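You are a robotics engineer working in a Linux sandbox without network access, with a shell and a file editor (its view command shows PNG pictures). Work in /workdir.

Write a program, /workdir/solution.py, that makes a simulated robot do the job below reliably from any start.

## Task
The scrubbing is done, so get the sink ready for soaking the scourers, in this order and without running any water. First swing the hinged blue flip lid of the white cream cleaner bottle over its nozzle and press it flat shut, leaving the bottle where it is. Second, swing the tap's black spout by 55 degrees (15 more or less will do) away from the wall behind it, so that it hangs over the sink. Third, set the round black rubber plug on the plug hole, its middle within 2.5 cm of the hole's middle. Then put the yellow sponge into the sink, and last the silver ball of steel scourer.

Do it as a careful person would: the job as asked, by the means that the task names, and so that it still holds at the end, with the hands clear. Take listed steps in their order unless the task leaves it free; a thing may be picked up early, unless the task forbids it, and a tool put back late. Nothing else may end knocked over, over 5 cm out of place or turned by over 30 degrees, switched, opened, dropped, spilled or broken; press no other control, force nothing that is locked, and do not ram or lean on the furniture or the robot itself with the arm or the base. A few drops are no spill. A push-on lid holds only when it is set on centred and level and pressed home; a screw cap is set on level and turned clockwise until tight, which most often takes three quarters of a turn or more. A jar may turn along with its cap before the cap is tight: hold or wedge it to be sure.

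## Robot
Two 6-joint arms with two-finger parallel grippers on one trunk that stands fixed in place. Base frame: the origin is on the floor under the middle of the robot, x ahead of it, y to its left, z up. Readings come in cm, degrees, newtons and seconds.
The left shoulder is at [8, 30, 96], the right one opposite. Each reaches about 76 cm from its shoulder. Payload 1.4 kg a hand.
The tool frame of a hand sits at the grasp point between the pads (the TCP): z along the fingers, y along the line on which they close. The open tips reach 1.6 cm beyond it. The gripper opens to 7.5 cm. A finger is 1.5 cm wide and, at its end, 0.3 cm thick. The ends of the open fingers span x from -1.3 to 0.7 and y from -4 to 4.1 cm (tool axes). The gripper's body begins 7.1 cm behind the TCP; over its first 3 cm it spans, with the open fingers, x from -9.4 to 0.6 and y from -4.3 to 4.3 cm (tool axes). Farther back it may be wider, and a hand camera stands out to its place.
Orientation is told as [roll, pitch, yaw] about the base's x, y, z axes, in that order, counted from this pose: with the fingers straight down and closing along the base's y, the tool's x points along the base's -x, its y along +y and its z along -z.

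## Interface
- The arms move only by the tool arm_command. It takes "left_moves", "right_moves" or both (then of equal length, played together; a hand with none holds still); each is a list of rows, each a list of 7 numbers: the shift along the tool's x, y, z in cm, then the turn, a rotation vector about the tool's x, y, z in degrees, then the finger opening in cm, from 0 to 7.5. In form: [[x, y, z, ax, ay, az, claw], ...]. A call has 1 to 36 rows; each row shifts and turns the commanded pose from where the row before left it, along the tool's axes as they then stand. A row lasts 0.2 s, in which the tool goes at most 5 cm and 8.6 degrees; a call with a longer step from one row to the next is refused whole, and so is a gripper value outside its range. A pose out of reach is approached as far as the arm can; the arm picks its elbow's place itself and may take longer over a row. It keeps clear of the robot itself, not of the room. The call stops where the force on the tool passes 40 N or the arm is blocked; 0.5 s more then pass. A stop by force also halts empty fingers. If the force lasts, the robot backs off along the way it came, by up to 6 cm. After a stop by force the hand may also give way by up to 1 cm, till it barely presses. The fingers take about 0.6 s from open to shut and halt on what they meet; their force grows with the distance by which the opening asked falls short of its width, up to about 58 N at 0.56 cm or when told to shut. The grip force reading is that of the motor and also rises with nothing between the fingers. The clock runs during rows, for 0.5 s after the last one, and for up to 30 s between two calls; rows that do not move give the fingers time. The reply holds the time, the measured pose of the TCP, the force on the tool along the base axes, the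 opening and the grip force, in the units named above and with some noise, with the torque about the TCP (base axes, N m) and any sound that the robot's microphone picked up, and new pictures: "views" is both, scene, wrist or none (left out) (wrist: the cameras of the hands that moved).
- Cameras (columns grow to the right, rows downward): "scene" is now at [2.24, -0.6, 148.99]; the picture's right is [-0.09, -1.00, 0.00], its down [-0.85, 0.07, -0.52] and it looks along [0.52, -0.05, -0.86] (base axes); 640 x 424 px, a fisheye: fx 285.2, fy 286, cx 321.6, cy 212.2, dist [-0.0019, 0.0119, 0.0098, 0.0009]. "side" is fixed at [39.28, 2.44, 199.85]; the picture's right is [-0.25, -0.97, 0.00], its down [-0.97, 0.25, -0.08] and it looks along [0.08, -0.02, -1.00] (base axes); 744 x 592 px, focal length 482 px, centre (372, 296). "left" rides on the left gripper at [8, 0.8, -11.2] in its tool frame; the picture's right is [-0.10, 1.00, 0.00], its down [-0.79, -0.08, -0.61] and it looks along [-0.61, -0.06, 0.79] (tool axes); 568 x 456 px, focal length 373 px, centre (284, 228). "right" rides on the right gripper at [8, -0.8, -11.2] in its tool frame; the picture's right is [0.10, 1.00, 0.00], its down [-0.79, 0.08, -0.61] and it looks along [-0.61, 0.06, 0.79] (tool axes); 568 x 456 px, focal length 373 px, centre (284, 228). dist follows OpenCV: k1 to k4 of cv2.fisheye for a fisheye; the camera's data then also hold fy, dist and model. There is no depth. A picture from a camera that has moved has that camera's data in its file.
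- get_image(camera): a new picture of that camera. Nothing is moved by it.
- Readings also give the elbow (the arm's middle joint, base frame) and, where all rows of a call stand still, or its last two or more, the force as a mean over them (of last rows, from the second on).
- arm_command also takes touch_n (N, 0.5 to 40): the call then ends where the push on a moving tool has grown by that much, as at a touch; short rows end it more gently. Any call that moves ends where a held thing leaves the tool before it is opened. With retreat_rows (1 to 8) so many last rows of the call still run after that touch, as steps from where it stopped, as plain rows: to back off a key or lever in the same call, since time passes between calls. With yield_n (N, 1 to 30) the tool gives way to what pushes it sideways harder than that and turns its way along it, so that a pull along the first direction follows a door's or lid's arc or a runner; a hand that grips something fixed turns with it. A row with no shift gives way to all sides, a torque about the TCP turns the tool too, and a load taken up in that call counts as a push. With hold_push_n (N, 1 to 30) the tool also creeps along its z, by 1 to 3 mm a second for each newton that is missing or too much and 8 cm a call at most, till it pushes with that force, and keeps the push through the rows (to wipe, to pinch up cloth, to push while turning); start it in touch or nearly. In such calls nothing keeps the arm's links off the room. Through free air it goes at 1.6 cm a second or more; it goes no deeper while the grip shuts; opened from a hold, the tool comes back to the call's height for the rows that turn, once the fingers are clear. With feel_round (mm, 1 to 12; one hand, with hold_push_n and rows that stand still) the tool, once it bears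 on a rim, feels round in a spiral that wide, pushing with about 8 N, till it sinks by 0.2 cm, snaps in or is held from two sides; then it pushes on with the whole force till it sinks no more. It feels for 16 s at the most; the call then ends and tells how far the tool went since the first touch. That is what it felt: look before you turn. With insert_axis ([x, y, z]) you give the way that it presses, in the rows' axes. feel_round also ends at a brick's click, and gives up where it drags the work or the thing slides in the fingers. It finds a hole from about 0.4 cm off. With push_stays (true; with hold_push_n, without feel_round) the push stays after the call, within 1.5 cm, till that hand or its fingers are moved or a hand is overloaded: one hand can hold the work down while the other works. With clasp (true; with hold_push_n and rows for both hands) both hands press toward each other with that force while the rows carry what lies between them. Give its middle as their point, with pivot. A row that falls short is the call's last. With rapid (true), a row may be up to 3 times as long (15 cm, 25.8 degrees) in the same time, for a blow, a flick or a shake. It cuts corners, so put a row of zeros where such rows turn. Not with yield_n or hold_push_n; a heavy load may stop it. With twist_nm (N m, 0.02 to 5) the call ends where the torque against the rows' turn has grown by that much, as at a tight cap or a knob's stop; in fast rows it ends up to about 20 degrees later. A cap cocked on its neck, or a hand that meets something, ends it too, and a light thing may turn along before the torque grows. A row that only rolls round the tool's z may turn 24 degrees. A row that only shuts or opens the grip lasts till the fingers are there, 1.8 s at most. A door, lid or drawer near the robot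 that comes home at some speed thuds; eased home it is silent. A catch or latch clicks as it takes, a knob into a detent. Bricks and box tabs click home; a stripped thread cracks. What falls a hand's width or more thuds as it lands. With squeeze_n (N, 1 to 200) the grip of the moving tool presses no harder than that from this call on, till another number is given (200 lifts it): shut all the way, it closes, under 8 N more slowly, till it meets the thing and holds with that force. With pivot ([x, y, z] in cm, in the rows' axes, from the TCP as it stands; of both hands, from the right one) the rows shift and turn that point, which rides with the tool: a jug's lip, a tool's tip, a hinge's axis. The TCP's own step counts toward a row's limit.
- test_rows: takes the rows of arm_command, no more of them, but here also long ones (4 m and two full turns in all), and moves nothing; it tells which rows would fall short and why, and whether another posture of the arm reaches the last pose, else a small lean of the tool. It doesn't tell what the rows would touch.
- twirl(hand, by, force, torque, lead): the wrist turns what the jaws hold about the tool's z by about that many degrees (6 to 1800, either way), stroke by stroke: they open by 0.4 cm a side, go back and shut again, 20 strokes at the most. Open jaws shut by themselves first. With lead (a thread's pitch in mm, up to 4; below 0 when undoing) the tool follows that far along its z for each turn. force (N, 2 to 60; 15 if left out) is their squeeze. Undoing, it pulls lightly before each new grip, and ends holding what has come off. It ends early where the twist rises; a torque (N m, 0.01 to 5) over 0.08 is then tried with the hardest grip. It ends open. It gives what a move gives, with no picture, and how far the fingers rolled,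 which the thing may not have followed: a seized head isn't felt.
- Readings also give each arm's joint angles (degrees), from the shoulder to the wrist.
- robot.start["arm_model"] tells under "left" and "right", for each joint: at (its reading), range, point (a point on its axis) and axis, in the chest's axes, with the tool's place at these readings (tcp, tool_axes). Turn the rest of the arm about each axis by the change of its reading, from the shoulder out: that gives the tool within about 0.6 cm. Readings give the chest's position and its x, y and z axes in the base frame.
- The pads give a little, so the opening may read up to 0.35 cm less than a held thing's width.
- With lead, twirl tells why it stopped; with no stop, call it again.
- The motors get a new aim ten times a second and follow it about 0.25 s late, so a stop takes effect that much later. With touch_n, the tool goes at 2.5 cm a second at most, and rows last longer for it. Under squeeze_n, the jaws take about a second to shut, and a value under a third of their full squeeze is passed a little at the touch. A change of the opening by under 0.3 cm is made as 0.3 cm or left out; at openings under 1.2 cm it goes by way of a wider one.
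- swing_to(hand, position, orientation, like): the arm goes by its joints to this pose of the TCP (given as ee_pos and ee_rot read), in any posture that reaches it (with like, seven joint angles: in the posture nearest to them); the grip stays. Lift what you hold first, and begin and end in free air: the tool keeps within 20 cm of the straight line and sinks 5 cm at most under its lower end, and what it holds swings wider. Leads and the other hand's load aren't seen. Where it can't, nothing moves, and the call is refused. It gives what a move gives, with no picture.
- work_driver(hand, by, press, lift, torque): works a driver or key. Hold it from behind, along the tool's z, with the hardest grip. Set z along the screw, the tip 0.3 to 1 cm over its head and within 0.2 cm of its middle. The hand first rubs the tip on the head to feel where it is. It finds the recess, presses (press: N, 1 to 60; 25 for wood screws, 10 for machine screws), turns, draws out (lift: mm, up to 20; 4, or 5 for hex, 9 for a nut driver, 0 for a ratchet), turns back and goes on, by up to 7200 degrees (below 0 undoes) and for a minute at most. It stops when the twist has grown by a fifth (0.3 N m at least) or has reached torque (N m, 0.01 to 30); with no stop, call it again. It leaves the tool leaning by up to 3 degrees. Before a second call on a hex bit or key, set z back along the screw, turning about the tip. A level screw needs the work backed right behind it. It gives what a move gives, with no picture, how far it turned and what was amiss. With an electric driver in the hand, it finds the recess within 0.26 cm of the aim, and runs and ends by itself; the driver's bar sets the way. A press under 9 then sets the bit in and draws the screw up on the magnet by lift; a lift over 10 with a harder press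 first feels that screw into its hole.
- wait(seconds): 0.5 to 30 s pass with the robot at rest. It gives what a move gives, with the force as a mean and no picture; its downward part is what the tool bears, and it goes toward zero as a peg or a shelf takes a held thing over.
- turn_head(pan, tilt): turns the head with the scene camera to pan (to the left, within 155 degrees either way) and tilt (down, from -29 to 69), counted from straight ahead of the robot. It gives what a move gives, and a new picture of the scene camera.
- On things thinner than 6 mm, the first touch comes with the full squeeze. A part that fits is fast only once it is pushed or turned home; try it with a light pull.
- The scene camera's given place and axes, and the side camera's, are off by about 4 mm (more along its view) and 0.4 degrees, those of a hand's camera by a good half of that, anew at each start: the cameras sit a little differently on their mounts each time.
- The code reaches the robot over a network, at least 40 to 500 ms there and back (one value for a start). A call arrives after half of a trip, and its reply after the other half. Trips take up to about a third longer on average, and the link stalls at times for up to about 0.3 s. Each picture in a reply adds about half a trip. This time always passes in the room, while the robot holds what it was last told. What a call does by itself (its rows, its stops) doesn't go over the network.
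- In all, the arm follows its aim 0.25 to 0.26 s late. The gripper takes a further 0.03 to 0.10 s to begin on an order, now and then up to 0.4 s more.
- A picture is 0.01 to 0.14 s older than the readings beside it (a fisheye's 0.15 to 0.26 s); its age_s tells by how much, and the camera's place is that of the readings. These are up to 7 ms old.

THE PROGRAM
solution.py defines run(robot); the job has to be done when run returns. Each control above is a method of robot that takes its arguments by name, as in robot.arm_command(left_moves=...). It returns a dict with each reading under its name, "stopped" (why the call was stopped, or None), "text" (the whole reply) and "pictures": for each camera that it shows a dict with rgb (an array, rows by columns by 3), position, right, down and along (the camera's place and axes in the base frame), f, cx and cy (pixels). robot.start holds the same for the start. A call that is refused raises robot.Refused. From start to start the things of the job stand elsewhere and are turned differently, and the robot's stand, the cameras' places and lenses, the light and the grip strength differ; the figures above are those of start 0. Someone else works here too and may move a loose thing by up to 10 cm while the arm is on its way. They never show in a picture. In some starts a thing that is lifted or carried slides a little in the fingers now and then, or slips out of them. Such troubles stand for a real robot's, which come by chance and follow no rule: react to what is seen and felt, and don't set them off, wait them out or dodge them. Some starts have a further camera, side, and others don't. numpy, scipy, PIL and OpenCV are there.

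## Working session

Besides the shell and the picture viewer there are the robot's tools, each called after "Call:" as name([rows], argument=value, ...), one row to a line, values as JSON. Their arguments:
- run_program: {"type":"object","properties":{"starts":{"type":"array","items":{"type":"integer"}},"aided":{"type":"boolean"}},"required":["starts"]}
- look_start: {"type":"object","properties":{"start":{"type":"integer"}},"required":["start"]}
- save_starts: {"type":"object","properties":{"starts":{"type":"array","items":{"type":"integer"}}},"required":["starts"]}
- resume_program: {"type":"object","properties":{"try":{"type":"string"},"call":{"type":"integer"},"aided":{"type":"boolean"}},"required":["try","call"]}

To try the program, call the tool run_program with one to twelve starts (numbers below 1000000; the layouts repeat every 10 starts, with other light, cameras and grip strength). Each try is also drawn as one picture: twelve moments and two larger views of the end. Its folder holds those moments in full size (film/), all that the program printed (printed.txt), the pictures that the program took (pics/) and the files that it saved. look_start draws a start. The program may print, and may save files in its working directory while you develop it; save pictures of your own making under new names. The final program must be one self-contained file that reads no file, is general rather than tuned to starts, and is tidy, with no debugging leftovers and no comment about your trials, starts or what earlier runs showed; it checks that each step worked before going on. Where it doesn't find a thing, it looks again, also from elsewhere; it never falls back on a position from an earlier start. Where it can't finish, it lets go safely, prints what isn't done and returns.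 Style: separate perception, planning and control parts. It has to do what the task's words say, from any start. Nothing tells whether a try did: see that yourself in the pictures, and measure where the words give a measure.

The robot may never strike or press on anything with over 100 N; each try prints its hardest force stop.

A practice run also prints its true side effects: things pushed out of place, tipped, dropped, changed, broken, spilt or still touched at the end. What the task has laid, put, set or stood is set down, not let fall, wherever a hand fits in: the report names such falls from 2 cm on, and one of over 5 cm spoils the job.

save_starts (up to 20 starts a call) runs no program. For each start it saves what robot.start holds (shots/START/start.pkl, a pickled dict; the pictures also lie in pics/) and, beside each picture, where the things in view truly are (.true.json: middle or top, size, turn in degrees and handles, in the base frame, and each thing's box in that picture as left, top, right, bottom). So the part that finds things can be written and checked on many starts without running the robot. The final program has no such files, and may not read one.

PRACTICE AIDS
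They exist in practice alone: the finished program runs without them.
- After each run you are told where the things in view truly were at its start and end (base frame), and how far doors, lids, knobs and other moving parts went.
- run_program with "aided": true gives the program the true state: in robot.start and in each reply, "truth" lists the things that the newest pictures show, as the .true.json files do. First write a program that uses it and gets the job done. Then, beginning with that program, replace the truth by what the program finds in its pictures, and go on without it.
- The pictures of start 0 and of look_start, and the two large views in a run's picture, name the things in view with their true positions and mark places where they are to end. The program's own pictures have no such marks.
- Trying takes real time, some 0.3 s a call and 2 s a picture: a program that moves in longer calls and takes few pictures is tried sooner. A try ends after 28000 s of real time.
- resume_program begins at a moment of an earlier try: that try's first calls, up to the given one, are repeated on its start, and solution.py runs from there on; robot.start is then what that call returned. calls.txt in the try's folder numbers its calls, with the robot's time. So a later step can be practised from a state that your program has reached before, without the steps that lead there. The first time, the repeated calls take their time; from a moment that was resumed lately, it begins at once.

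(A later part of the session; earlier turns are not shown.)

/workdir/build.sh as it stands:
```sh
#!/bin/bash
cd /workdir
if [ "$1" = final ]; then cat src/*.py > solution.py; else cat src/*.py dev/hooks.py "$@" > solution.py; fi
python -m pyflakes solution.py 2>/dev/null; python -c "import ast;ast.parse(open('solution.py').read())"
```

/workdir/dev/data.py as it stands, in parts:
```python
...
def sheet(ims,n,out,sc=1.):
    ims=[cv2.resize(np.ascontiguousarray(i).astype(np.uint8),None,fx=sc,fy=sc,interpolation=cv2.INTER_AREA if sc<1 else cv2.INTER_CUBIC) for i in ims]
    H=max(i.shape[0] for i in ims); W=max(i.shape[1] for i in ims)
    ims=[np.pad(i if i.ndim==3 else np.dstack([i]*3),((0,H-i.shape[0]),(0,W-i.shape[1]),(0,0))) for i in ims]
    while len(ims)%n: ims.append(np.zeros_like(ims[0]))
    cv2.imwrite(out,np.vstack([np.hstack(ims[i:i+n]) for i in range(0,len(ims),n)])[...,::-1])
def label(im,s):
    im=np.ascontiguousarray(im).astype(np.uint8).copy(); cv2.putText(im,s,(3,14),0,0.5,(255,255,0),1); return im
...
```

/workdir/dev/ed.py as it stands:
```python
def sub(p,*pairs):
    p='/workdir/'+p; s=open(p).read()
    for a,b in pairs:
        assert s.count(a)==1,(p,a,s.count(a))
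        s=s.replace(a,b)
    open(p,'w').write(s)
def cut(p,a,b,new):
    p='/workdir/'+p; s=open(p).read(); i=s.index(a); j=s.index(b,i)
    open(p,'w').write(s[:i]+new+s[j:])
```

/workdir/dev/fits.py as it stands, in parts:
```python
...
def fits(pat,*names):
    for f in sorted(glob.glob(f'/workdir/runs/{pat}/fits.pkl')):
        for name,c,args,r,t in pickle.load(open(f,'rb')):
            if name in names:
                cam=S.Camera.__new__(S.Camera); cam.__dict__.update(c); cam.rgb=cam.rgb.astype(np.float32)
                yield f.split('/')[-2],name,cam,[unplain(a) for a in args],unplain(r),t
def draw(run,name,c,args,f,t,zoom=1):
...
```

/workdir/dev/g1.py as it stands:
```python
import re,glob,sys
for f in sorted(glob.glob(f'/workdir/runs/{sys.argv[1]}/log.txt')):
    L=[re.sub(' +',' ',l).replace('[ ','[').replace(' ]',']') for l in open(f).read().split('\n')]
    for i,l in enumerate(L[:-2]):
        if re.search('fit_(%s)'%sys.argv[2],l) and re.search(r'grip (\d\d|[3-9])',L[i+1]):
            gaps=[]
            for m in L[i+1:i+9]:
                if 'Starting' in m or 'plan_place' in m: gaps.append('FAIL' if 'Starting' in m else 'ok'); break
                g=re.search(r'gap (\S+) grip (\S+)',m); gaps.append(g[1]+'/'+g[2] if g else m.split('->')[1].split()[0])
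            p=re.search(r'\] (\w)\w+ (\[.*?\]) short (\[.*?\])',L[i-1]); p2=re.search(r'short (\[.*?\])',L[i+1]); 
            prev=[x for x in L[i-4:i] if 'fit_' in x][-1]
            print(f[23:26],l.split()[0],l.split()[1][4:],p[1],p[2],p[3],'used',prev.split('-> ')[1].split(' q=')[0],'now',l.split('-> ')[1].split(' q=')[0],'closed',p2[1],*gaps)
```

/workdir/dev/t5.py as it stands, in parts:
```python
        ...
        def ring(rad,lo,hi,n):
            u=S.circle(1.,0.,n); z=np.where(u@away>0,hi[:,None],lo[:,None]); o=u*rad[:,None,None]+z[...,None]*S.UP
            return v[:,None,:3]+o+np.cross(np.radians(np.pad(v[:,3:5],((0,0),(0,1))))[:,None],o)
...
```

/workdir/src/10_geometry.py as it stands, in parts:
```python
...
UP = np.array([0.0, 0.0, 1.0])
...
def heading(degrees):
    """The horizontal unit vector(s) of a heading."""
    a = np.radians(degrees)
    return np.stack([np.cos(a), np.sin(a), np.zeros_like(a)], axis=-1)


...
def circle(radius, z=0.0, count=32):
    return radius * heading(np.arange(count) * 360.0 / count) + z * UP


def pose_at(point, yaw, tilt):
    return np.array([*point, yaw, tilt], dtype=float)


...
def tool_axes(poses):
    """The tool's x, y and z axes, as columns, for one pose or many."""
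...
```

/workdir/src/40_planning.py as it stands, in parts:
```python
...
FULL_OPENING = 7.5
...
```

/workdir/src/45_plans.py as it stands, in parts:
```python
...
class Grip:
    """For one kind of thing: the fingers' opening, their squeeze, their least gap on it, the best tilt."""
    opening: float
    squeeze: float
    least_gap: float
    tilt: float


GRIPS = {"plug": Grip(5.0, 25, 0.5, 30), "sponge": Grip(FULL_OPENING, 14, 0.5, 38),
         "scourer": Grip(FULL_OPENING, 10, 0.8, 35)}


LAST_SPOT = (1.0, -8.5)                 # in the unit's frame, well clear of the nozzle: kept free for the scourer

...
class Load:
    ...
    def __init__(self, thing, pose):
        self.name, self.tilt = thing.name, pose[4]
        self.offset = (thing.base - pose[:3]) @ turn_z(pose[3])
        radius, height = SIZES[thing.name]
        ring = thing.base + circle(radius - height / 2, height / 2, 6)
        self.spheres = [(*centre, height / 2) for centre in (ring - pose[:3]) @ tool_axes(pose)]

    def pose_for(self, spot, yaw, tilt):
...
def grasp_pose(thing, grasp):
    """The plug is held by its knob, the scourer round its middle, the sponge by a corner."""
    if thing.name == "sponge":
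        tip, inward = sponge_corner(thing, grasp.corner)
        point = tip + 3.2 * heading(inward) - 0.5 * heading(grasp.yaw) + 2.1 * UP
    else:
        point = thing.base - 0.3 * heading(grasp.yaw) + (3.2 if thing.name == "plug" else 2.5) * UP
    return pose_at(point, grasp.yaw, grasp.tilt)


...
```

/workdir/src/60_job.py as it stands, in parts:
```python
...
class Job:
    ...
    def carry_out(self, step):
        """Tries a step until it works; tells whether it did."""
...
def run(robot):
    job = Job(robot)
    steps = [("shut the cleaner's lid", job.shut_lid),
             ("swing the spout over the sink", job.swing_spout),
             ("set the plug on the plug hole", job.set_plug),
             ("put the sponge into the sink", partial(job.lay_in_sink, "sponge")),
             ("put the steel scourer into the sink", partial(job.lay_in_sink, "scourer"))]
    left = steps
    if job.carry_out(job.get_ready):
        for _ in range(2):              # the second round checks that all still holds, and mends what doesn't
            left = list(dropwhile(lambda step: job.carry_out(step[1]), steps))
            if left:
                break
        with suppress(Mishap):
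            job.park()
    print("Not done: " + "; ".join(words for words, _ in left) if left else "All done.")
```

View /workdir/tmp/m.png

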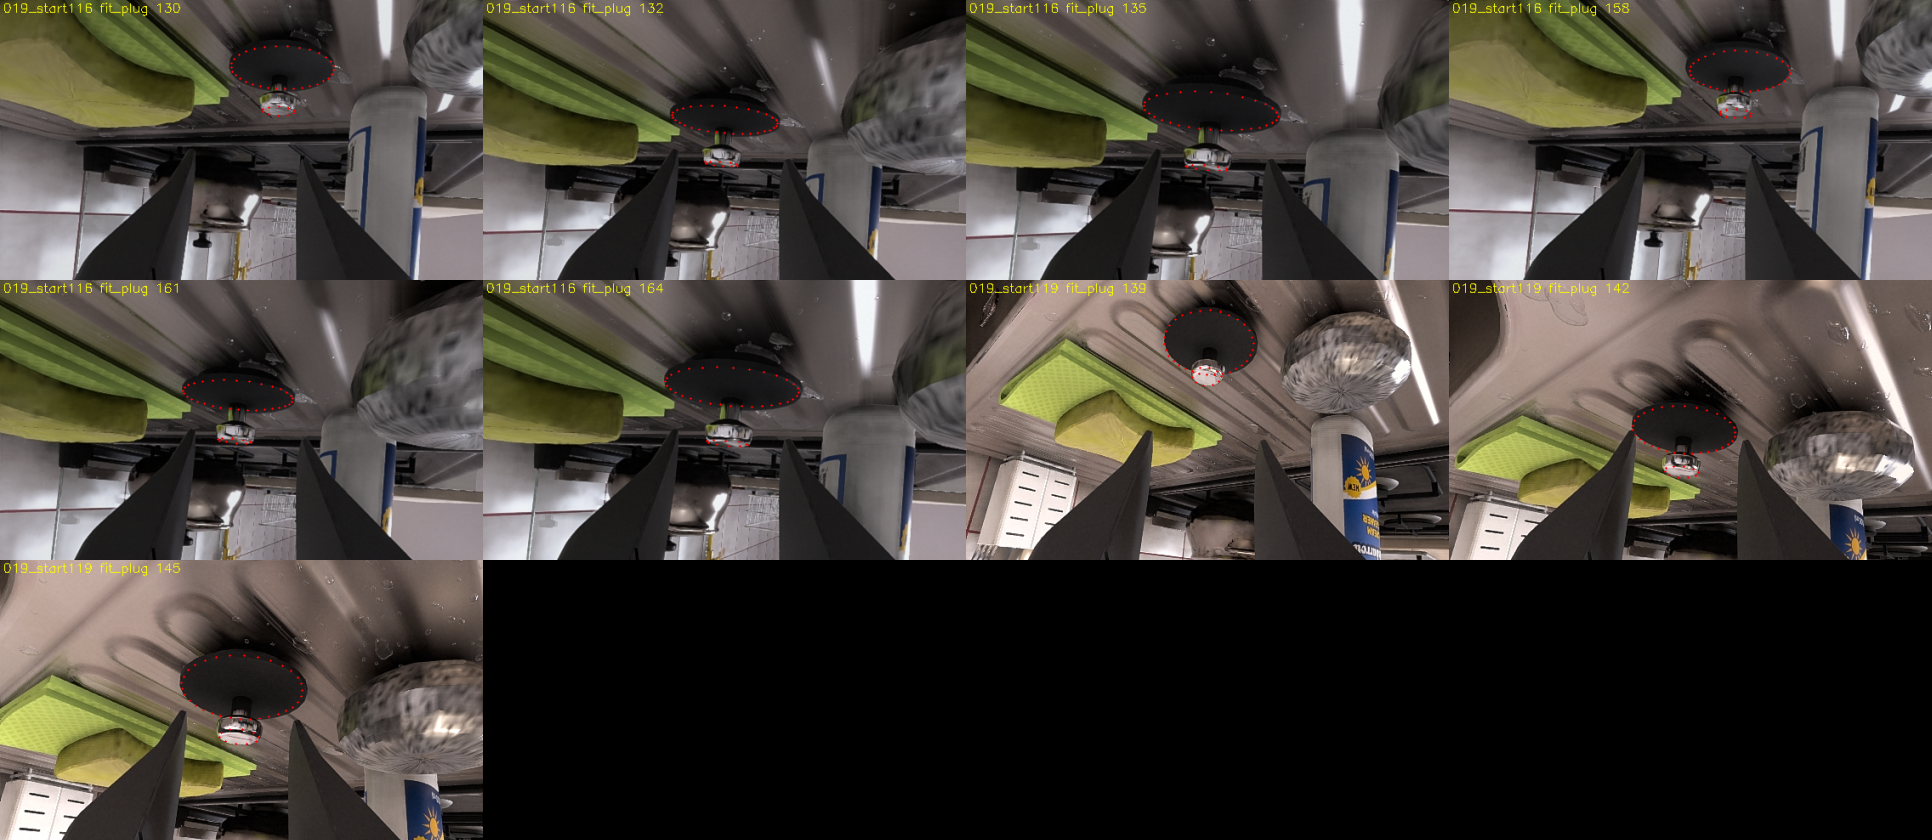

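```bash
cd /workdir && python - <<'E'
import sys; sys.path.insert(0,'dev')
from ed import *
sub('src/45_plans.py',
('''    """For one kind of thing: the fingers' opening, their squeeze, their least gap on it, the best tilt."""
    opening: float
    squeeze: float
    least_gap: float
    tilt: float


GRIPS = {"plug": Grip(5.0, 25, 0.5, 30), "sponge": Grip(FULL_OPENING, 14, 0.5, 38),
         "scourer": Grip(FULL_OPENING, 10, 0.8, 35)}


''','''    """How one kind of thing is held."""
    opening: float
    squeeze: float
    height: float                       # of the TCP over the thing's underside
    tilt: float                         # the best one
    least_gap: float                    # of fingers that have a firm hold
    droop: float = 0.0                  # how far it may hang down, per cm from the fingers


GRIPS = {"plug": Grip(opening=5.0, squeeze=25, height=2.6, tilt=30, least_gap=0.5),
         "sponge": Grip(opening=FULL_OPENING, squeeze=8, height=1.8, tilt=38, least_gap=0.0, droop=0.25),
         "scourer": Grip(opening=FULL_OPENING, squeeze=10, height=2.5, tilt=35, least_gap=0.8)}
'''),
('''        ring = thing.base + circle(radius - height / 2, height / 2, 6)
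        self.spheres = [(*centre, height / 2) for centre in (ring - pose[:3]) @ tool_axes(pose)]
''','''        ring = thing.base + circle(radius - height / 2, height / 2, 6) - pose[:3]
        ring[:, 2] -= GRIPS[thing.name].droop * np.hypot(ring[:, 0], ring[:, 1])
        self.spheres = [(*centre, height / 2) for centre in ring @ tool_axes(pose)]
'''),
('''        point = tip + 3.2 * heading(inward) - 0.5 * heading(grasp.yaw) + 2.1 * UP
    else:
        point = thing.base - 0.3 * heading(grasp.yaw) + (3.2 if thing.name == "plug" else 2.5) * UP
    return pose_at(point, grasp.yaw, grasp.tilt)
''','''        point = tip + 2.8 * heading(inward) - 0.5 * heading(grasp.yaw)
    else:
        point = thing.base - 0.3 * heading(grasp.yaw)
    return pose_at(point + GRIPS[thing.name].height * UP, grasp.yaw, grasp.tilt)
'''))
sub('src/60_job.py',
('''        for _ in range(2):              # the second round checks that all still holds, and mends what doesn't
            left = list(dropwhile(lambda step: job.carry_out(step[1]), steps))
            if left:
                break
''','''        left = list(dropwhile(lambda step: job.carry_out(step[1]), steps))
        if not left:                    # a second round checks that all still holds, and mends what doesn't
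            left = [step for step in steps if not job.carry_out(step[1])]
'''))
E
./build.sh
```

```text
(no output)
```

Call:
run_program(starts=[121,122,123,124,125,126,127,128])

```text
start 121: the program ran to its end; ended at 324 s after 128 calls; force stops 0; side effects: none; picture: runs/022_start121/film.png
truly, at the start (base frame, cm): cream cleaner flip lid middle [44.8, 26.5, 108.2], turned to 120.0 degrees (shut 0.0, open 150.0); tap spout middle [77.8, -12.4, 110.6], turned to 55.0 degrees (shut -100.0, open 60.0); sink plug middle [46.9, 17.3, 87.5], turned -20.0 degrees; plug hole top [56.5, -18.7, 71.8], turned -90.0 degrees; sponge middle [58.3, 13.6, 88.0]; sink top [58.8, -18.8, 72.4], turned -90.0 degrees; steel scourer middle [37.5, 14.5, 87.7]; small burner cap middle [45.5, 49.9, 86.4], turned -90.0 degrees; pan support middle [45.5, 49.9, 86.2], turned -90.0 degrees; oven knob middle [28.7, 42.5, 79.0], turned to 0.0 degrees (shut 0.0, open 240.0); cream cleaner middle [41.5, 26.5, 96.3], turned -90.0 degrees; pan support middle [71.0, 49.9, 86.2], turned -90.0 degrees; belly pot middle [71.0, 49.9, 92.7], turned -138.0 degrees; sponge cloth middle [58.1, 12.6, 86.5], its own corners [[52.5, 21.7, 86.2], [51.9, 3.8, 86.2], [52.7, 4.0, 86.6], [53.3, 21.8, 86.6]], 53% lying open; pot lid middle [71.0, 49.9, 99.5], turned -90.0 degrees; hand soap bottle middle [79.9, -32.6, 92.1], turned -90.0 degrees
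truly, at the end (base frame, cm): cream cleaner flip lid middle [41.5, 26.5, 107.0], turned to -0.0 degrees (shut 0.0, open 150.0); tap spout middle [69.0, -5.8, 110.6], turned to -3.3 degrees (shut -100.0, open 60.0); sink plug middle [56.2, -18.8, 73.6], turned -35.0 degrees; plug hole top [56.5, -18.7, 71.8], turned -90.0 degrees; sponge middle [68.5, -11.5, 73.9]; sink top [58.8, -18.8, 72.4], turned -90.0 degrees; steel scourer middle [60.9, -27.0, 74.1]; cream cleaner middle [41.5, 26.5, 96.3], turned -90.0 degrees; small burner cap middle [45.5, 49.9, 86.4], turned -90.0 degrees; pan support middle [45.5, 49.9, 86.2], turned -90.0 degrees; oven knob middle [28.7, 42.5, 79.0], turned to 0.0 degrees (shut 0.0, open 240.0); back right ring knob middle [28.7, 66.5, 79.0], turned to 0.0 degrees (shut 0.0, open 160.0); pot lid middle [71.0, 49.9, 99.5], turned -90.0 degrees; belly pot middle [71.0, 49.9, 92.7], turned -138.0 degrees; front right ring knob middle [28.7, 74.0, 79.0], turned to 0.0 degrees (shut 0.0, open 160.0); sponge cloth middle [59.8, 15.5, 86.6], its own corners [[55.9, 25.4, 86.2], [52.2, 7.9, 86.2], [53.0, 8.0, 86.6], [56.8, 25.4, 86.6]], 52% lying open
truly, parts that move: cream cleaner flip lid turns from 0 (shut) to 150 (open) degrees: 120 at the start, -0 to 120 on the way, -0 at the end; tap spout turns from -100 (shut) to 60 (open) degrees: 55 at the start, -3.3 to 55 on the way, -3.3 at the end; oven knob turns from 0 (shut) to 240 (open) degrees: 0 at the start, 0 to 0 on the way, 0 at the end; hand soap pump slides from 0 (shut) to 11 (open) mm: -0 at the start, -0 to -0 on the way, -0 at the end; right sink cupboard door turns from 0 (shut) to 88 (open) degrees: 0 at the start, 0 to 0 on the way, 0 at the end; back right ring knob turns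 from 0 (shut) to 160 (open) degrees: 0 at the start, 0 to 0 on the way, 0 at the end; front right ring knob turns from 0 (shut) to 160 (open) degrees: 0 at the start, 0 to 0 on the way, 0 at the end; tap heat knob turns from 0 (shut) to 95 (open) degrees: -0 at the start, -0 to -0 on the way, -0 at the end
[204] Starting the step anew: the sponge has left the fingers
[319] All done.

start 122: the program ran to its end; ended at 310 s after 111 calls; force stops 0; side effects: none; picture: runs/022_start122/film.png
truly, at the start (base frame, cm): cream cleaner flip lid middle [49.8, 21.5, 108.2], turned to 120.0 degrees (shut 0.0, open 150.0); tap spout middle [82.8, -17.4, 110.6], turned to 55.0 degrees (shut -100.0, open 60.0); sink plug middle [44.0, 1.4, 87.5], turned -80.0 degrees; plug hole top [61.5, -23.7, 71.8], turned -90.0 degrees; sponge middle [63.3, 8.6, 88.0]; sink top [63.8, -23.8, 72.4], turned -90.0 degrees; steel scourer middle [42.5, 9.5, 87.7]; oven knob middle [33.7, 37.5, 79.0], turned to 0.0 degrees (shut 0.0, open 240.0); cream cleaner middle [46.5, 21.5, 96.3], turned -90.0 degrees; small burner cap middle [50.5, 44.9, 86.4], turned -90.0 degrees; pan support middle [50.5, 44.9, 86.2], turned -90.0 degrees; back right ring knob middle [33.7, 61.5, 79.0], turned to 0.0 degrees (shut 0.0, open 160.0); sponge cloth middle [63.1, 7.6, 86.5], its own corners [[57.5, 16.7, 86.2], [56.9, -1.2, 86.2], [57.7, -1.0, 86.6], [58.3, 16.8, 86.6]], 53% lying open; right sink cupboard door middle [37.3, -29.8, 46.4], turned to 0.0 degrees (shut 0.0, open 88.0)
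truly, at the end (base frame, cm): cream cleaner flip lid middle [46.5, 21.5, 107.0], turned to -0.0 degrees (shut 0.0, open 150.0); tap spout middle [74.4, -11.5, 110.6], turned to 0.9 degrees (shut -100.0, open 60.0); sink plug middle [61.4, -23.7, 73.3], turned -79.0 degrees; plug hole top [61.5, -23.7, 71.8], turned -90.0 degrees; sponge middle [73.1, -17.4, 73.8]; sink top [63.8, -23.8, 72.4], turned -90.0 degrees; steel scourer middle [68.5, -31.9, 74.1]; cream cleaner middle [46.5, 21.5, 96.3], turned -90.0 degrees; small burner cap middle [50.5, 44.9, 86.4], turned -90.0 degrees; pan support middle [50.5, 44.9, 86.2], turned -90.0 degrees; oven knob middle [33.7, 37.5, 79.0], turned to 0.0 degrees (shut 0.0, open 240.0); back right ring knob middle [33.7, 61.5, 79.0], turned to 0.0 degrees (shut 0.0, open 160.0); front right ring knob middle [33.7, 69.0, 79.0], turned to 0.0 degrees (shut 0.0, open 160.0); pan support middle [50.5, 75.9, 86.2], turned -90.0 degrees
truly, parts that move: cream cleaner flip lid turns from 0 (shut) to 150 (open) degrees: 120 at the start, -0 to 120 on the way, -0 at the end; tap spout turns from -100 (shut) to 60 (open) degrees: 55 at the start, 0.9 to 55 on the way, 0.9 at the end; oven knob turns from 0 (shut) to 240 (open) degrees: 0 at the start, 0 to 0 on the way, 0 at the end; back right ring knob turns from 0 (shut) to 160 (open) degrees: 0 at the start, 0 to 0 on the way, 0 at the end; right sink cupboard door turns from 0 (shut) to 88 (open) degrees: 0 at the start, 0 to 0 on the way, 0 at the end; front right ring knob turns from 0 (shut) to 160 (open) degrees: 0 at the start, 0 to 0 on the way, 0 at the end; tap heat knob turns from 0 (shut) to 95 (open) degrees: -0 at the start, -0 to -0 on the way, -0 at the end; tap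 lever turns from 0 (shut) to 30 (open) degrees: 0 at the start, 0 to 0 on the way, 0 at the end
[303] All done.

start 123: the program ran to its end; ended at 255 s after 111 calls; force stops 0; side effects: none; picture: runs/022_start123/film.png
truly, at the start (base frame, cm): cream cleaner flip lid middle [49.8, 16.5, 108.2], turned to 120.0 degrees (shut 0.0, open 150.0); tap spout middle [82.8, -22.4, 110.6], turned to 55.0 degrees (shut -100.0, open 60.0); sink plug middle [47.3, -2.0, 87.5], turned 106.0 degrees; plug hole top [61.5, -28.8, 71.8], turned -90.0 degrees; sponge middle [63.3, 3.6, 88.0]; sink top [63.8, -28.8, 72.4], turned -90.0 degrees; steel scourer middle [42.5, 4.5, 87.7]; oven knob middle [33.7, 32.5, 79.0], turned to 0.0 degrees (shut 0.0, open 240.0); pan support middle [50.5, 39.9, 86.2], turned -90.0 degrees; cream cleaner middle [46.5, 16.5, 96.3], turned -90.0 degrees; sponge cloth middle [63.1, 2.6, 86.5], its own corners [[57.5, 11.7, 86.2], [56.9, -6.2, 86.2], [57.7, -6.0, 86.6], [58.3, 11.8, 86.6]], 53% lying open; pan support middle [76.0, 39.9, 86.2], turned -90.0 degrees; belly pot middle [76.0, 39.9, 92.7], turned -138.0 degrees; pot lid middle [76.0, 39.9, 99.5], turned -90.0 degrees; right sink cupboard door middle [37.3, -34.8, 46.4], turned to 0.0 degrees (shut 0.0, open 88.0); tap lever middle [79.9, -15.3, 96.1], turned to 0.0 degrees (shut 0.0, open 30.0)
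truly, at the end (base frame, cm): cream cleaner flip lid middle [46.5, 16.5, 107.0], turned to -0.0 degrees (shut 0.0, open 150.0); tap spout middle [74.6, -16.9, 110.6], turned to 3.0 degrees (shut -100.0, open 60.0); sink plug middle [61.5, -28.7, 73.3], turned 103.0 degrees; plug hole top [61.5, -28.8, 71.8], turned -90.0 degrees; sponge middle [74.3, -21.6, 74.0]; sink top [63.8, -28.8, 72.4], turned -90.0 degrees; steel scourer middle [69.3, -36.6, 74.1]; small burner cap middle [50.5, 39.9, 86.4], turned -90.0 degrees; pan support middle [50.5, 39.9, 86.2], turned -90.0 degrees; oven knob middle [33.7, 32.5, 79.0], turned to 0.0 degrees (shut 0.0, open 240.0); cream cleaner middle [46.5, 16.5, 96.3], turned -90.0 degrees; back right ring knob middle [33.7, 56.5, 79.0], turned to 0.0 degrees (shut 0.0, open 160.0); front right ring knob middle [33.7, 64.0, 79.0], turned to 0.0 degrees (shut 0.0, open 160.0); large burner cap middle [50.5, 70.9, 86.4], turned -90.0 degrees; pan support middle [50.5, 70.9, 86.2], turned -90.0 degrees; front left ring knob middle [33.7, 71.5, 79.0], turned to 0.0 degrees (shut 0.0, open 160.0)
truly, parts that move: cream cleaner flip lid turns from 0 (shut) to 150 (open) degrees: 120 at the start, -0 to 120 on the way, -0 at the end; tap spout turns from -100 (shut) to 60 (open) degrees: 55 at the start, 3 to 55 on the way, 3 at the end; oven knob turns from 0 (shut) to 240 (open) degrees: 0 at the start, 0 to 0 on the way, 0 at the end; right sink cupboard door turns from 0 (shut) to 88 (open) degrees: 0 at the start, 0 to 0 on the way, 0 at the end; tap lever turns from 0 (shut) to 30 (open) degrees: 0 at the start, 0 to 0 on the way, 0 at the end; tap heat knob turns from 0 (shut) to 95 (open) degrees: -0 at the start, -0 to -0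 on the way, -0 at the end; back right ring knob turns from 0 (shut) to 160 (open) degrees: 0 at the start, 0 to 0 on the way, 0 at the end; front right ring knob turns from 0 (shut) to 160 (open) degrees: 0 at the start, 0 to 0 on the way, 0 at the end
[250] All done.

start 124: the program ran to its end; ended at 270 s after 112 calls; force stops 0; side effects: none; picture: runs/022_start124/film.png
truly, at the start (base frame, cm): cream cleaner flip lid middle [44.8, 21.5, 108.2], turned to 120.0 degrees (shut 0.0, open 150.0); tap spout middle [77.8, -17.4, 110.6], turned to 55.0 degrees (shut -100.0, open 60.0); sink plug middle [48.1, 9.7, 87.5], turned 92.0 degrees; plug hole top [56.5, -23.7, 71.8], turned -90.0 degrees; sponge middle [58.3, 8.6, 88.0]; sink top [58.8, -23.8, 72.4], turned -90.0 degrees; steel scourer middle [37.5, 9.5, 87.7]; cream cleaner middle [41.5, 21.5, 96.3], turned -90.0 degrees; pan support middle [45.5, 44.9, 86.2], turned -90.0 degrees; sponge cloth middle [58.1, 7.6, 86.5], its own corners [[52.5, 16.7, 86.2], [51.9, -1.2, 86.2], [52.7, -1.0, 86.6], [53.3, 16.8, 86.6]], 53% lying open; oven knob middle [28.7, 37.5, 79.0], turned to 0.0 degrees (shut 0.0, open 240.0); pan support middle [71.0, 44.9, 86.2], turned -90.0 degrees; belly pot middle [71.0, 44.9, 92.7], turned -138.0 degrees; pot lid middle [71.0, 44.9, 99.5], turned -90.0 degrees; back right ring knob middle [28.7, 61.5, 79.0], turned to 0.0 degrees (shut 0.0, open 160.0); cutlery holder middle [84.1, 10.4, 92.7], turned -93.0 degrees
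truly, at the end (base frame, cm): cream cleaner flip lid middle [41.5, 21.5, 107.0], turned to -0.0 degrees (shut 0.0, open 150.0); tap spout middle [69.4, -11.6, 110.6], turned to 1.4 degrees (shut -100.0, open 60.0); sink plug middle [56.1, -24.0, 73.7], turned 101.0 degrees; plug hole top [56.5, -23.7, 71.8], turned -90.0 degrees; sponge middle [67.9, -18.0, 73.8]; sink top [58.8, -23.8, 72.4], turned -90.0 degrees; steel scourer middle [62.2, -32.5, 74.1]; small burner cap middle [45.5, 44.9, 86.4], turned -90.0 degrees; pan support middle [45.5, 44.9, 86.2], turned -90.0 degrees; cream cleaner middle [41.5, 21.5, 96.3], turned -90.0 degrees; oven knob middle [28.7, 37.5, 79.0], turned to 0.0 degrees (shut 0.0, open 240.0); front right ring knob middle [28.7, 69.0, 79.0], turned to 0.0 degrees (shut 0.0, open 160.0); pot lid middle [71.0, 44.9, 99.5], turned -90.0 degrees; belly pot middle [71.0, 44.9, 92.7], turned -138.0 degrees; pan support middle [45.5, 75.9, 86.2], turned -90.0 degrees; pan support middle [71.0, 44.9, 86.2], turned -90.0 degrees
truly, parts that move: cream cleaner flip lid turns from 0 (shut) to 150 (open) degrees: 120 at the start, -0 to 120 on the way, -0 at the end; tap spout turns from -100 (shut) to 60 (open) degrees: 55 at the start, 1.4 to 55 on the way, 1.4 at the end; oven knob turns from 0 (shut) to 240 (open) degrees: 0 at the start, 0 to 0 on the way, 0 at the end; back right ring knob turns from 0 (shut) to 160 (open) degrees: 0 at the start, 0 to 0 on the way, 0 at the end; front right ring knob turns from 0 (shut) to 160 (open) degrees: 0 at the start, 0 to 0 on the way, 0 at the end; tap lever turns from 0 (shut) to 30 (open) degrees: 0 at the start, 0 to 0 on the way, 0 at the end; tap heat knob turns from 0 (shut) to 95 (open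) degrees: -0 at the start, -0 to -0 on the way, -0 at the end; hand soap pump slides from 0 (shut) to 11 (open) mm: -0 at the start, -0 to -0 on the way, -0 at the end
[263] All done.

start 125: the program ran to its end; ended at 259 s after 113 calls; force stops 0; side effects: none; picture: runs/022_start125/film.png
truly, at the start (base frame, cm): cream cleaner flip lid middle [49.8, 16.5, 108.2], turned to 120.0 degrees (shut 0.0, open 150.0); tap spout middle [82.8, -22.4, 110.6], turned to 55.0 degrees (shut -100.0, open 60.0); sink plug middle [52.0, 0.7, 87.5], turned -143.0 degrees; plug hole top [61.5, -28.8, 71.8], turned -90.0 degrees; sponge middle [63.3, 3.6, 88.0]; sink top [63.8, -28.8, 72.4], turned -90.0 degrees; steel scourer middle [42.5, 4.5, 87.7]; oven knob middle [33.7, 32.5, 79.0], turned to 0.0 degrees (shut 0.0, open 240.0); pan support middle [50.5, 39.9, 86.2], turned -90.0 degrees; cream cleaner middle [46.5, 16.5, 96.3], turned -90.0 degrees; sponge cloth middle [63.1, 2.6, 86.5], its own corners [[57.5, 11.7, 86.2], [56.9, -6.2, 86.2], [57.7, -6.0, 86.6], [58.3, 11.8, 86.6]], 53% lying open; pan support middle [76.0, 39.9, 86.2], turned -90.0 degrees; belly pot middle [76.0, 39.9, 92.7], turned -138.0 degrees; pot lid middle [76.0, 39.9, 99.5], turned -90.0 degrees; right sink cupboard door middle [37.3, -34.8, 46.4], turned to 0.0 degrees (shut 0.0, open 88.0); front left ring knob middle [33.7, 71.5, 79.0], turned to 0.0 degrees (shut 0.0, open 160.0)
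truly, at the end (base frame, cm): cream cleaner flip lid middle [46.5, 16.5, 107.0], turned to -0.0 degrees (shut 0.0, open 150.0); tap spout middle [74.5, -16.9, 110.6], turned to 2.7 degrees (shut -100.0, open 60.0); sink plug middle [61.6, -28.6, 73.5], turned -130.0 degrees; plug hole top [61.5, -28.8, 71.8], turned -90.0 degrees; sponge middle [72.8, -22.0, 73.8]; sink top [63.8, -28.8, 72.4], turned -90.0 degrees; steel scourer middle [68.4, -37.2, 74.1]; small burner cap middle [50.5, 39.9, 86.4], turned -90.0 degrees; pan support middle [50.5, 39.9, 86.2], turned -90.0 degrees; oven knob middle [33.7, 32.5, 79.0], turned to 0.0 degrees (shut 0.0, open 240.0); cream cleaner middle [46.5, 16.5, 96.3], turned -90.0 degrees; back right ring knob middle [33.7, 56.5, 79.0], turned to 0.0 degrees (shut 0.0, open 160.0); front right ring knob middle [33.7, 64.0, 79.0], turned to 0.0 degrees (shut 0.0, open 160.0); large burner cap middle [50.5, 70.9, 86.4], turned -90.0 degrees; pan support middle [50.5, 70.9, 86.2], turned -90.0 degrees; front left ring knob middle [33.7, 71.5, 79.0], turned to 0.0 degrees (shut 0.0, open 160.0)
truly, parts that move: cream cleaner flip lid turns from 0 (shut) to 150 (open) degrees: 120 at the start, -0 to 120 on the way, -0 at the end; tap spout turns from -100 (shut) to 60 (open) degrees: 55 at the start, 2.7 to 55 on the way, 2.7 at the end; oven knob turns from 0 (shut) to 240 (open) degrees: 0 at the start, 0 to 0 on the way, 0 at the end; right sink cupboard door turns from 0 (shut) to 88 (open) degrees: 0 at the start, 0 to 0 on the way, 0 at the end; front left ring knob turns from 0 (shut) to 160 (open) degrees: 0 at the start, 0 to 0 on the way, 0 at the end; tap lever turns from 0 (shut) to 30 (open) degrees: 0 at the start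, 0 to 0 on the way, 0 at the end; tap heat knob turns from 0 (shut) to 95 (open) degrees: -0 at the start, -0 to -0 on the way, -0 at the end; back right ring knob turns from 0 (shut) to 160 (open) degrees: 0 at the start, 0 to 0 on the way, 0 at the end
[254] All done.

start 126: the program ran to its end; ended at 416 s after 180 calls; force stops 0; side effects: none; picture: runs/022_start126/film.png
truly, at the start (base frame, cm): cream cleaner flip lid middle [44.8, 26.5, 108.2], turned to 120.0 degrees (shut 0.0, open 150.0); tap spout middle [77.8, -12.4, 110.6], turned to 55.0 degrees (shut -100.0, open 60.0); sink plug middle [47.2, 17.8, 87.5], turned -99.0 degrees; plug hole top [56.5, -18.7, 71.8], turned -90.0 degrees; sponge middle [58.3, 13.6, 88.0]; sink top [58.8, -18.8, 72.4], turned -90.0 degrees; steel scourer middle [37.5, 14.5, 87.7]; small burner cap middle [45.5, 49.9, 86.4], turned -90.0 degrees; pan support middle [45.5, 49.9, 86.2], turned -90.0 degrees; oven knob middle [28.7, 42.5, 79.0], turned to 0.0 degrees (shut 0.0, open 240.0); cream cleaner middle [41.5, 26.5, 96.3], turned -90.0 degrees; pan support middle [71.0, 49.9, 86.2], turned -90.0 degrees; belly pot middle [71.0, 49.9, 92.7], turned -138.0 degrees; sponge cloth middle [58.1, 12.6, 86.5], its own corners [[52.5, 21.7, 86.2], [51.9, 3.8, 86.2], [52.7, 4.0, 86.6], [53.3, 21.8, 86.6]], 53% lying open; pot lid middle [71.0, 49.9, 99.5], turned -90.0 degrees; hand soap bottle middle [79.9, -32.6, 92.1], turned -90.0 degrees
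truly, at the end (base frame, cm): cream cleaner flip lid middle [41.5, 26.5, 107.0], turned to -0.0 degrees (shut 0.0, open 150.0); tap spout middle [68.8, -5.2, 110.6], turned to -6.6 degrees (shut -100.0, open 60.0); sink plug middle [55.8, -19.0, 73.8], turned -85.0 degrees; plug hole top [56.5, -18.7, 71.8], turned -90.0 degrees; sponge middle [69.3, -11.6, 74.0]; sink top [58.8, -18.8, 72.4], turned -90.0 degrees; steel scourer middle [63.3, -26.4, 74.1]; cream cleaner middle [41.5, 26.5, 96.3], turned -90.0 degrees; small burner cap middle [45.5, 49.9, 86.4], turned -90.0 degrees; pan support middle [45.5, 49.9, 86.2], turned -90.0 degrees; oven knob middle [28.7, 42.5, 79.0], turned to 0.0 degrees (shut 0.0, open 240.0); back right ring knob middle [28.7, 66.5, 79.0], turned to 0.0 degrees (shut 0.0, open 160.0); pot lid middle [71.0, 49.9, 99.5], turned -90.0 degrees; belly pot middle [71.0, 49.9, 92.7], turned -138.0 degrees
truly, parts that move: cream cleaner flip lid turns from 0 (shut) to 150 (open) degrees: 120 at the start, -0 to 120 on the way, -0 at the end; tap spout turns from -100 (shut) to 60 (open) degrees: 55 at the start, -6.6 to 55 on the way, -6.6 at the end; oven knob turns from 0 (shut) to 240 (open) degrees: 0 at the start, 0 to 0 on the way, 0 at the end; hand soap pump slides from 0 (shut) to 11 (open) mm: -0 at the start, -0 to -0 on the way, -0 at the end; right sink cupboard door turns from 0 (shut) to 88 (open) degrees: 0 at the start, 0 to 0 on the way, 0 at the end; back right ring knob turns from 0 (shut) to 160 (open) degrees: 0 at the start, 0 to 0 on the way, 0 at the end; tap heat knob turns from 0 (shut) to 95 (open) degrees: -0 at the start, -0 to -0 on the way, -0 at the end; tap lever turns from 0 (shut) to 30 (open) degrees: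 0 at the start, 0 to 0 on the way, 0 at the end
[126] Starting the step anew: the fingers have no firm hold of the plug
[157] Starting the step anew: the fingers have no firm hold of the plug
[178] Starting the step anew: the hand's camera doesn't show the plug where it was
[265] Starting the step anew: stopped in row 8 (right hand): the held thing left the tool; the commanded pose is now the measured one
[307] Starting the step anew: the sponge has left the fingers
[412] All done.

start 127: the program ran to its end; ended at 257 s after 112 calls; force stops 0; side effects: none; picture: runs/022_start127/film.png
truly, at the start (base frame, cm): cream cleaner flip lid middle [44.8, 21.5, 108.2], turned to 120.0 degrees (shut 0.0, open 150.0); tap spout middle [77.8, -17.4, 110.6], turned to 55.0 degrees (shut -100.0, open 60.0); sink plug middle [39.7, 1.8, 87.5], turned 8.0 degrees; plug hole top [56.5, -23.7, 71.8], turned -90.0 degrees; sponge middle [58.3, 8.6, 88.0]; sink top [58.8, -23.8, 72.4], turned -90.0 degrees; steel scourer middle [37.5, 9.5, 87.7]; cream cleaner middle [41.5, 21.5, 96.3], turned -90.0 degrees; pan support middle [45.5, 44.9, 86.2], turned -90.0 degrees; oven knob middle [28.7, 37.5, 79.0], turned to 0.0 degrees (shut 0.0, open 240.0); sponge cloth middle [58.1, 7.6, 86.5], its own corners [[52.5, 16.7, 86.2], [51.9, -1.2, 86.2], [52.7, -1.0, 86.6], [53.3, 16.8, 86.6]], 53% lying open; belly pot middle [71.0, 44.9, 92.7], turned -138.0 degrees; pan support middle [71.0, 44.9, 86.2], turned -90.0 degrees; pot lid middle [71.0, 44.9, 99.5], turned -90.0 degrees; back right ring knob middle [28.7, 61.5, 79.0], turned to 0.0 degrees (shut 0.0, open 160.0); cutlery holder middle [84.1, 10.4, 92.7], turned -93.0 degrees
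truly, at the end (base frame, cm): cream cleaner flip lid middle [41.5, 21.5, 107.0], turned to -0.0 degrees (shut 0.0, open 150.0); tap spout middle [69.4, -11.7, 110.6], turned to 1.7 degrees (shut -100.0, open 60.0); sink plug middle [56.5, -23.9, 73.3], turned 4.0 degrees; plug hole top [56.5, -23.7, 71.8], turned -90.0 degrees; sponge middle [68.4, -17.6, 73.8]; sink top [58.8, -23.8, 72.4], turned -90.0 degrees; steel scourer middle [63.9, -32.1, 74.1]; small burner cap middle [45.5, 44.9, 86.4], turned -90.0 degrees; pan support middle [45.5, 44.9, 86.2], turned -90.0 degrees; cream cleaner middle [41.5, 21.5, 96.3], turned -90.0 degrees; oven knob middle [28.7, 37.5, 79.0], turned to 0.0 degrees (shut 0.0, open 240.0); front right ring knob middle [28.7, 69.0, 79.0], turned to 0.0 degrees (shut 0.0, open 160.0); pot lid middle [71.0, 44.9, 99.5], turned -90.0 degrees; pan support middle [45.5, 75.9, 86.2], turned -90.0 degrees; belly pot middle [71.0, 44.9, 92.7], turned -138.0 degrees
truly, parts that move: cream cleaner flip lid turns from 0 (shut) to 150 (open) degrees: 120 at the start, -0 to 120 on the way, -0 at the end; tap spout turns from -100 (shut) to 60 (open) degrees: 55 at the start, 1.7 to 55 on the way, 1.7 at the end; oven knob turns from 0 (shut) to 240 (open) degrees: 0 at the start, 0 to 0 on the way, 0 at the end; back right ring knob turns from 0 (shut) to 160 (open) degrees: 0 at the start, 0 to 0 on the way, 0 at the end; front right ring knob turns from 0 (shut) to 160 (open) degrees: 0 at the start, 0 to 0 on the way, 0 at the end; tap lever turns from 0 (shut) to 30 (open) degrees: 0 at the start, 0 to 0 on the way, 0 at the end; tap heat knob turns from 0 (shut) to 95 (open) degrees: -0 at the start, -0 to -0 on the way, -0 at the end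; hand soap pump slides from 0 (shut) to 11 (open) mm: -0 at the start, -0 to -0 on the way, -0 at the end
[252] All done.

start 128: the program ran to its end; ended at 309 s after 134 calls; force stops 0; side effects: none; picture: runs/022_start128/film.png
truly, at the start (base frame, cm): cream cleaner flip lid middle [49.8, 16.5, 108.2], turned to 120.0 degrees (shut 0.0, open 150.0); tap spout middle [82.8, -22.4, 110.6], turned to 55.0 degrees (shut -100.0, open 60.0); sink plug middle [50.9, 0.4, 87.5], turned -23.0 degrees; plug hole top [61.5, -28.8, 71.8], turned -90.0 degrees; sponge middle [63.3, 3.6, 88.0]; sink top [63.8, -28.8, 72.4], turned -90.0 degrees; steel scourer middle [42.5, 4.5, 87.7]; oven knob middle [33.7, 32.5, 79.0], turned to 0.0 degrees (shut 0.0, open 240.0); cream cleaner middle [46.5, 16.5, 96.3], turned -90.0 degrees; small burner cap middle [50.5, 39.9, 86.4], turned -90.0 degrees; pan support middle [50.5, 39.9, 86.2], turned -90.0 degrees; back right ring knob middle [33.7, 56.5, 79.0], turned to 0.0 degrees (shut 0.0, open 160.0); front right ring knob middle [33.7, 64.0, 79.0], turned to 0.0 degrees (shut 0.0, open 160.0); sponge cloth middle [63.1, 2.6, 86.5], its own corners [[57.5, 11.7, 86.2], [56.9, -6.2, 86.2], [57.7, -6.0, 86.6], [58.3, 11.8, 86.6]], 53% lying open; right sink cupboard door middle [37.3, -34.8, 46.4], turned to 0.0 degrees (shut 0.0, open 88.0); tap lever middle [79.9, -15.3, 96.1], turned to 0.0 degrees (shut 0.0, open 30.0)
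truly, at the end (base frame, cm): cream cleaner flip lid middle [46.5, 16.5, 107.0], turned to -0.0 degrees (shut 0.0, open 150.0); tap spout middle [74.5, -16.8, 110.6], turned to 2.4 degrees (shut -100.0, open 60.0); sink plug middle [61.4, -28.9, 73.3], turned -23.0 degrees; plug hole top [61.5, -28.8, 71.8], turned -90.0 degrees; sponge middle [73.2, -24.4, 73.8]; sink top [63.8, -28.8, 72.4], turned -90.0 degrees; steel scourer middle [66.7, -37.5, 74.1]; small burner cap middle [50.5, 39.9, 86.4], turned -90.0 degrees; pan support middle [50.5, 39.9, 86.2], turned -90.0 degrees; oven knob middle [33.7, 32.5, 79.0], turned to 0.0 degrees (shut 0.0, open 240.0); cream cleaner middle [46.5, 16.5, 96.3], turned -90.0 degrees; back right ring knob middle [33.7, 56.5, 79.0], turned to 0.0 degrees (shut 0.0, open 160.0); front right ring knob middle [33.7, 64.0, 79.0], turned to 0.0 degrees (shut 0.0, open 160.0); large burner cap middle [50.5, 70.9, 86.4], turned -90.0 degrees; pan support middle [50.5, 70.9, 86.2], turned -90.0 degrees; front left ring knob middle [33.7, 71.5, 79.0], turned to 0.0 degrees (shut 0.0, open 160.0)
truly, parts that move: cream cleaner flip lid turns from 0 (shut) to 150 (open) degrees: 120 at the start, -0 to 120 on the way, -0 at the end; tap spout turns from -100 (shut) to 60 (open) degrees: 55 at the start, 2.4 to 55 on the way, 2.4 at the end; oven knob turns from 0 (shut) to 240 (open) degrees: 0 at the start, 0 to 0 on the way, 0 at the end; back right ring knob turns from 0 (shut) to 160 (open) degrees: 0 at the start, 0 to 0 on the way, 0 at the end; front right ring knob turns from 0 (shut) to 160 (open) degrees: 0 at the start, 0 to 0 on the way, 0 at the end; right sink cupboard door turns from 0 (shut) to 88 (open) degrees: 0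 at the start, 0 to 0 on the way, 0 at the end; tap lever turns from 0 (shut) to 30 (open) degrees: 0 at the start, 0 to 0 on the way, 0 at the end; front left ring knob turns from 0 (shut) to 160 (open) degrees: 0 at the start, 0 to 0 on the way, 0 at the end
[151] Starting the step anew: the plug lies 1.7 cm beside the hole
[304] All done.
```

```bash
cd /workdir && python dev/g1.py '022*' 'sponge' && python dev/g1.py '022*' 'plug' && python dev/g1.py '022*' 'scourer'; cat > dev/h2.py <<'E'
import sys; sys.path.insert(0,'/workdir/dev')
from fits import *
ims=[]
lo,hi=(float(v) for v in (sys.argv[3].split(',') if len(sys.argv)>3 else (0,1e9)))
for x in fits(sys.argv[1],*sys.argv[2].split(',')):
    if lo<=x[5]<=hi: ims.append(label((x[2].rgb.astype(np.uint8) if x[1].startswith('shows') else draw(*x))[:300],f'{x[0]} {x[1]} {x[5]:.0f}'))
sheet(ims[:30],5,'/workdir/tmp/m.png',0.68)
E
python dev/h2.py '022_start126' fit_plug,fit_sponge,shows_sponge_at 100,350
```

```text
121 [191] sponge r [55.93 9.6 89.75 16.03 48.3] [-0.29 -0.06 -0.31] used [58.7 13.12 86.34] yaw 3 F now [59.35 13.18 86.47] yaw -1 F closed [-0.57 -0.36 -0.66] 0.0/35.2 0.0/35.9 0.0/35.6 False FAIL
121 [232] sponge r [57. 12.06 88.93 34.26 50.9] [-0.07 0.17 -0.16] used [59.93 15.39 86.6] yaw 177 now [60.57 16.32 86.62] yaw 185 closed [-0.29 0.02 -0.43] 2.57/5.0 2.28/5.9 2.28/6.1 2.23/4.7 True ok
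122 [207] sponge r [60.75 4.68 88.58 32.38 51.] [-0.14 0.35 -0.23] used [63.39 8.96 86.33] yaw 1 now [63.59 8.63 86.42] yaw 1 closed [-0.37 0.23 -0.47] 2.69/5.2 2.69/4.6 2.09/5.5 True ok
123 [167] sponge r [60.36 1. 90.13 31.07 45.2] [0.1 -0.16 -0.17] used [63.2 4.78 88.51] yaw 2 now [63.34 4.77 88.33] yaw 1 closed [-0.15 -0.31 -0.29] 2.78/5.3 2.78/5.3 2.45/5.4 True ok
124 [174] sponge r [55.55 5.42 89.25 31.96 39.2] [-0.07 0.11 -0.22] used [58.26 9.46 87.18] yaw 1 now [58.58 9.42 87.04] yaw 2 closed [-0.19 0.07 -0.21] 2.86/4.7 2.86/5.0 2.86/5.2 True ok
125 [169] sponge r [60.46 0.44 89.01 32.2 45.1] [0.02 -0.08 -0.23] used [63.35 4.22 86.7] yaw -0 now [63.49 4.56 86.72] yaw 1 closed [-0.05 -0.23 -0.45] 2.74/5.0 2.74/4.4 2.44/4.8 True ok
126 [253] sponge r [55.62 10.2 90.24 30.96 45.3] [0.01 -0.06 -0.34] used [58.32 14.12 87.22] yaw 3 now [58.81 14.28 87.14] yaw 1 closed [-0.46 -0.32 -0.51] 1.99/4.9 1.99/4.1 0.0/39.6 0.0/39.5 False FAIL
126 [331] sponge r [57.28 7.33 89.52 46.73 45.2] [0.02 -0.13 -0.33] used [58.98 11.71 87.28] yaw 16 now [59.12 12.04 87.12] yaw 17 closed [-0.22 -0.32 -0.5] 2.3/5.9 2.3/5.8 1.99/5.0 True ok
127 [168] sponge r [55.26 5.64 89.45 31.03 42.3] [-0.05 0.09 -0.11] used [57.99 9.65 87.66] yaw 1 now [58.22 9.3 87.58] yaw 1 closed [-0.18 0.08 -0.23] 2.81/5.2 2.81/5.0 2.81/4.5 True ok
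128 [221] sponge r [60.88 -0.39 87.88 30.77 44.9] [-0.14 0.11 -0.24] used [63.51 3.65 85.3] yaw 1 now [63.78 3.85 85.47] yaw 2 closed [-0.19 -0.03 -0.35] 2.48/5.4 2.48/5.4 2.19/6.5 True ok
121 [134] plug r [46.81 17.45 89.15 64.79 45.1] [0.01 -0.21 -0.35] used [46.95 17.51 86.2] yaw 0 now [46.91 17.19 86.36] yaw 0 closed [-0.03 -0.2 -0.38] 1.77/24.3 1.77/23.6 1.77/24.4 ok
122 [150] plug r [44.03 1.02 88.55 38.75 33.1] [0.03 0.27 -0.12] used [44.29 1.48 85.83] yaw 0 now [44.67 1.43 85.67] yaw 0 closed [-0.26 0.15 -0.27] 1.77/23.6 1.77/23.2 1.77/22.8 ok
123 [118] plug r [47.31 -0.67 89.69 49.76 33.2] [0.07 -0.09 0.] used [47.58 -0.53 87.09] yaw 0 now [47.32 -0.76 87.07] yaw 0 closed [0.01 -0.21 -0.13] 1.81/22.4 1.8/22.7 1.8/22.2 ok
124 [122] plug r [48.34 10.33 89.08 27.26 36.3] [-0.09 0.12 -0.1] used [48.52 10.59 86.38] yaw 0 now [48.5 10.33 86.45] yaw 0 closed [-0.2 -0. -0.27] 1.78/23.1 1.78/23.5 1.78/23.9 ok
125 [119] plug r [51.72 0.78 89.36 32.85 33.2] [-0.13 0.04 -0.09] used [51.84 0.99 86.67] yaw 0 now [52.64 1.21 86.13] yaw 0 closed [-0.22 0.02 -0.14] 1.78/23.1 1.78/22.3 1.78/22.8 ok
126 [123] plug r [46.94 18.54 90.74 65.05 48.3] [0.16 -0.08 -0.39] used [47.23 18.73 86.95] yaw 0 now [47.21 18.52 86.92] yaw 0 closed [0.04 -0.16 -0.6] 0.0/30.9 FAIL
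126 [153] plug r [46.8 18.55 90.72 64.93 48.4] [0.05 -0.02 -0.42] used [46.98 18.81 86.9] yaw 0 now [47. 18.61 86.94] yaw 0 closed [-0.02 -0.18 -0.56] 0.0/28.5 FAIL
126 [201] plug r [46.62 15.65 90.27 32.79 39.4] [0.01 -0.05 -0.47] used [46.88 15.76 86.39] yaw 0 now [46.53 15.25 86.59] yaw 0 closed [0.04 0.14 -0.11] 1.56/24.0 1.56/23.4 1.56/23.6 ok
127 [120] plug r [39.45 2.53 89.16 42.5 32.9] [-0.12 0.11 0.08] used [39.55 2.85 86.64] yaw 0 now [39.9 2.84 86.36] yaw 0 closed [-0.21 0.06 -0.06] 1.76/22.4 1.76/22.9 1.76/22.8 ok
128 [124] plug r [51.53 0.11 88.14 33. 32.9] [0. 0.09 -0.38] used [51.78 0.37 85.16] yaw 0 now [51.97 0.18 85.34] yaw 0 closed [-0.16 0.09 -0.47] 1.84/22.6 1.84/21.9 1.82/22.7 ok
128 [177] plug r [61.73 -27.86 74.41 46.25 30.1] [-0.12 -0.06 -0.25] used [61.82 -27.71 70.36] yaw 0 now [62.33 -27.95 70.91] yaw 0 closed [-0.28 0.02 -0.29] 1.79/20.4 1.79/20.3 1.79/20.7 ok
121 [285] scourer r [37.45 15.23 88.37 56. 35.5] [0.16 0.01 0.07] used [37.78 15.48 85.94] yaw 0 now [37.32 15.09 85.4] yaw 0 closed [0.03 -0.2 -0.05] 3.08/6.3 3.08/6.1 2.79/6.8 ok
122 [267] scourer r [42.26 8.51 88.13 48.04 36.] [0.09 0.24 -0.12] used [42.55 8.97 85.51] yaw 0 now [42.24 8.98 85.59] yaw 0 closed [0.01 0.13 -0.12] 4.19/6.6 4.19/6.2 3.75/6.9 ok
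123 [218] scourer r [41.82 5.48 89.51 44.54 38.9] [0.09 0.1 0.1] used [42.13 5.79 87.11] yaw 0 now [42.26 5.75 86.97] yaw 0 closed [-0.06 -0.04 -0.11] 4.11/6.2 4.11/6.5 3.81/6.1 ok
124 [230] scourer r [38.24 10.53 88.13 51.64 36.4] [-0.08 0.19 0.03] used [38.35 10.95 85.66] yaw 0 now [38.42 10.61 85.76] yaw 0 closed [-0.21 0.04 -0.16] 3.65/5.9 3.65/6.2 3.65/6.8 ok
125 [220] scourer r [43.32 5.81 87.99 41.96 39.] [-0.18 0.06 -0.02] used [43.36 6.07 85.47] yaw 0 now [43.16 6.04 85.65] yaw 0 closed [-0.31 -0.03 -0.08] 3.93/5.8 3.66/6.8 3.66/6.7 3.66/6.5 ok
126 [381] scourer r [37.72 15.7 88.78 55.72 36.1] [0.11 -0.03 -0.16] used [37.99 15.92 86.12] yaw 0 now [37.77 15.99 86.36] yaw 0 closed [0.04 -0.23 -0.27] 3.9/6.3 3.9/6.2 3.86/6.3 ok
127 [220] scourer r [37.53 11.02 88.36 51.88 35.8] [-0.09 0.13 0.09] used [37.62 11.39 85.95] yaw 0 now [37.62 11.51 85.86] yaw 0 closed [-0.35 0.04 -0.07] 3.43/6.5 3.43/7.4 3.43/6.5 ok
128 [272] scourer r [43.05 3.35 87.34 42.76 39.1] [-0.21 0.06 -0.08] used [43.06 3.61 84.76] yaw 0 now [42.82 3.91 85.18] yaw 0 closed [-0.27 -0.09 -0.11] 4.12/6.3 4.12/5.8 4.12/6.1 ok
```

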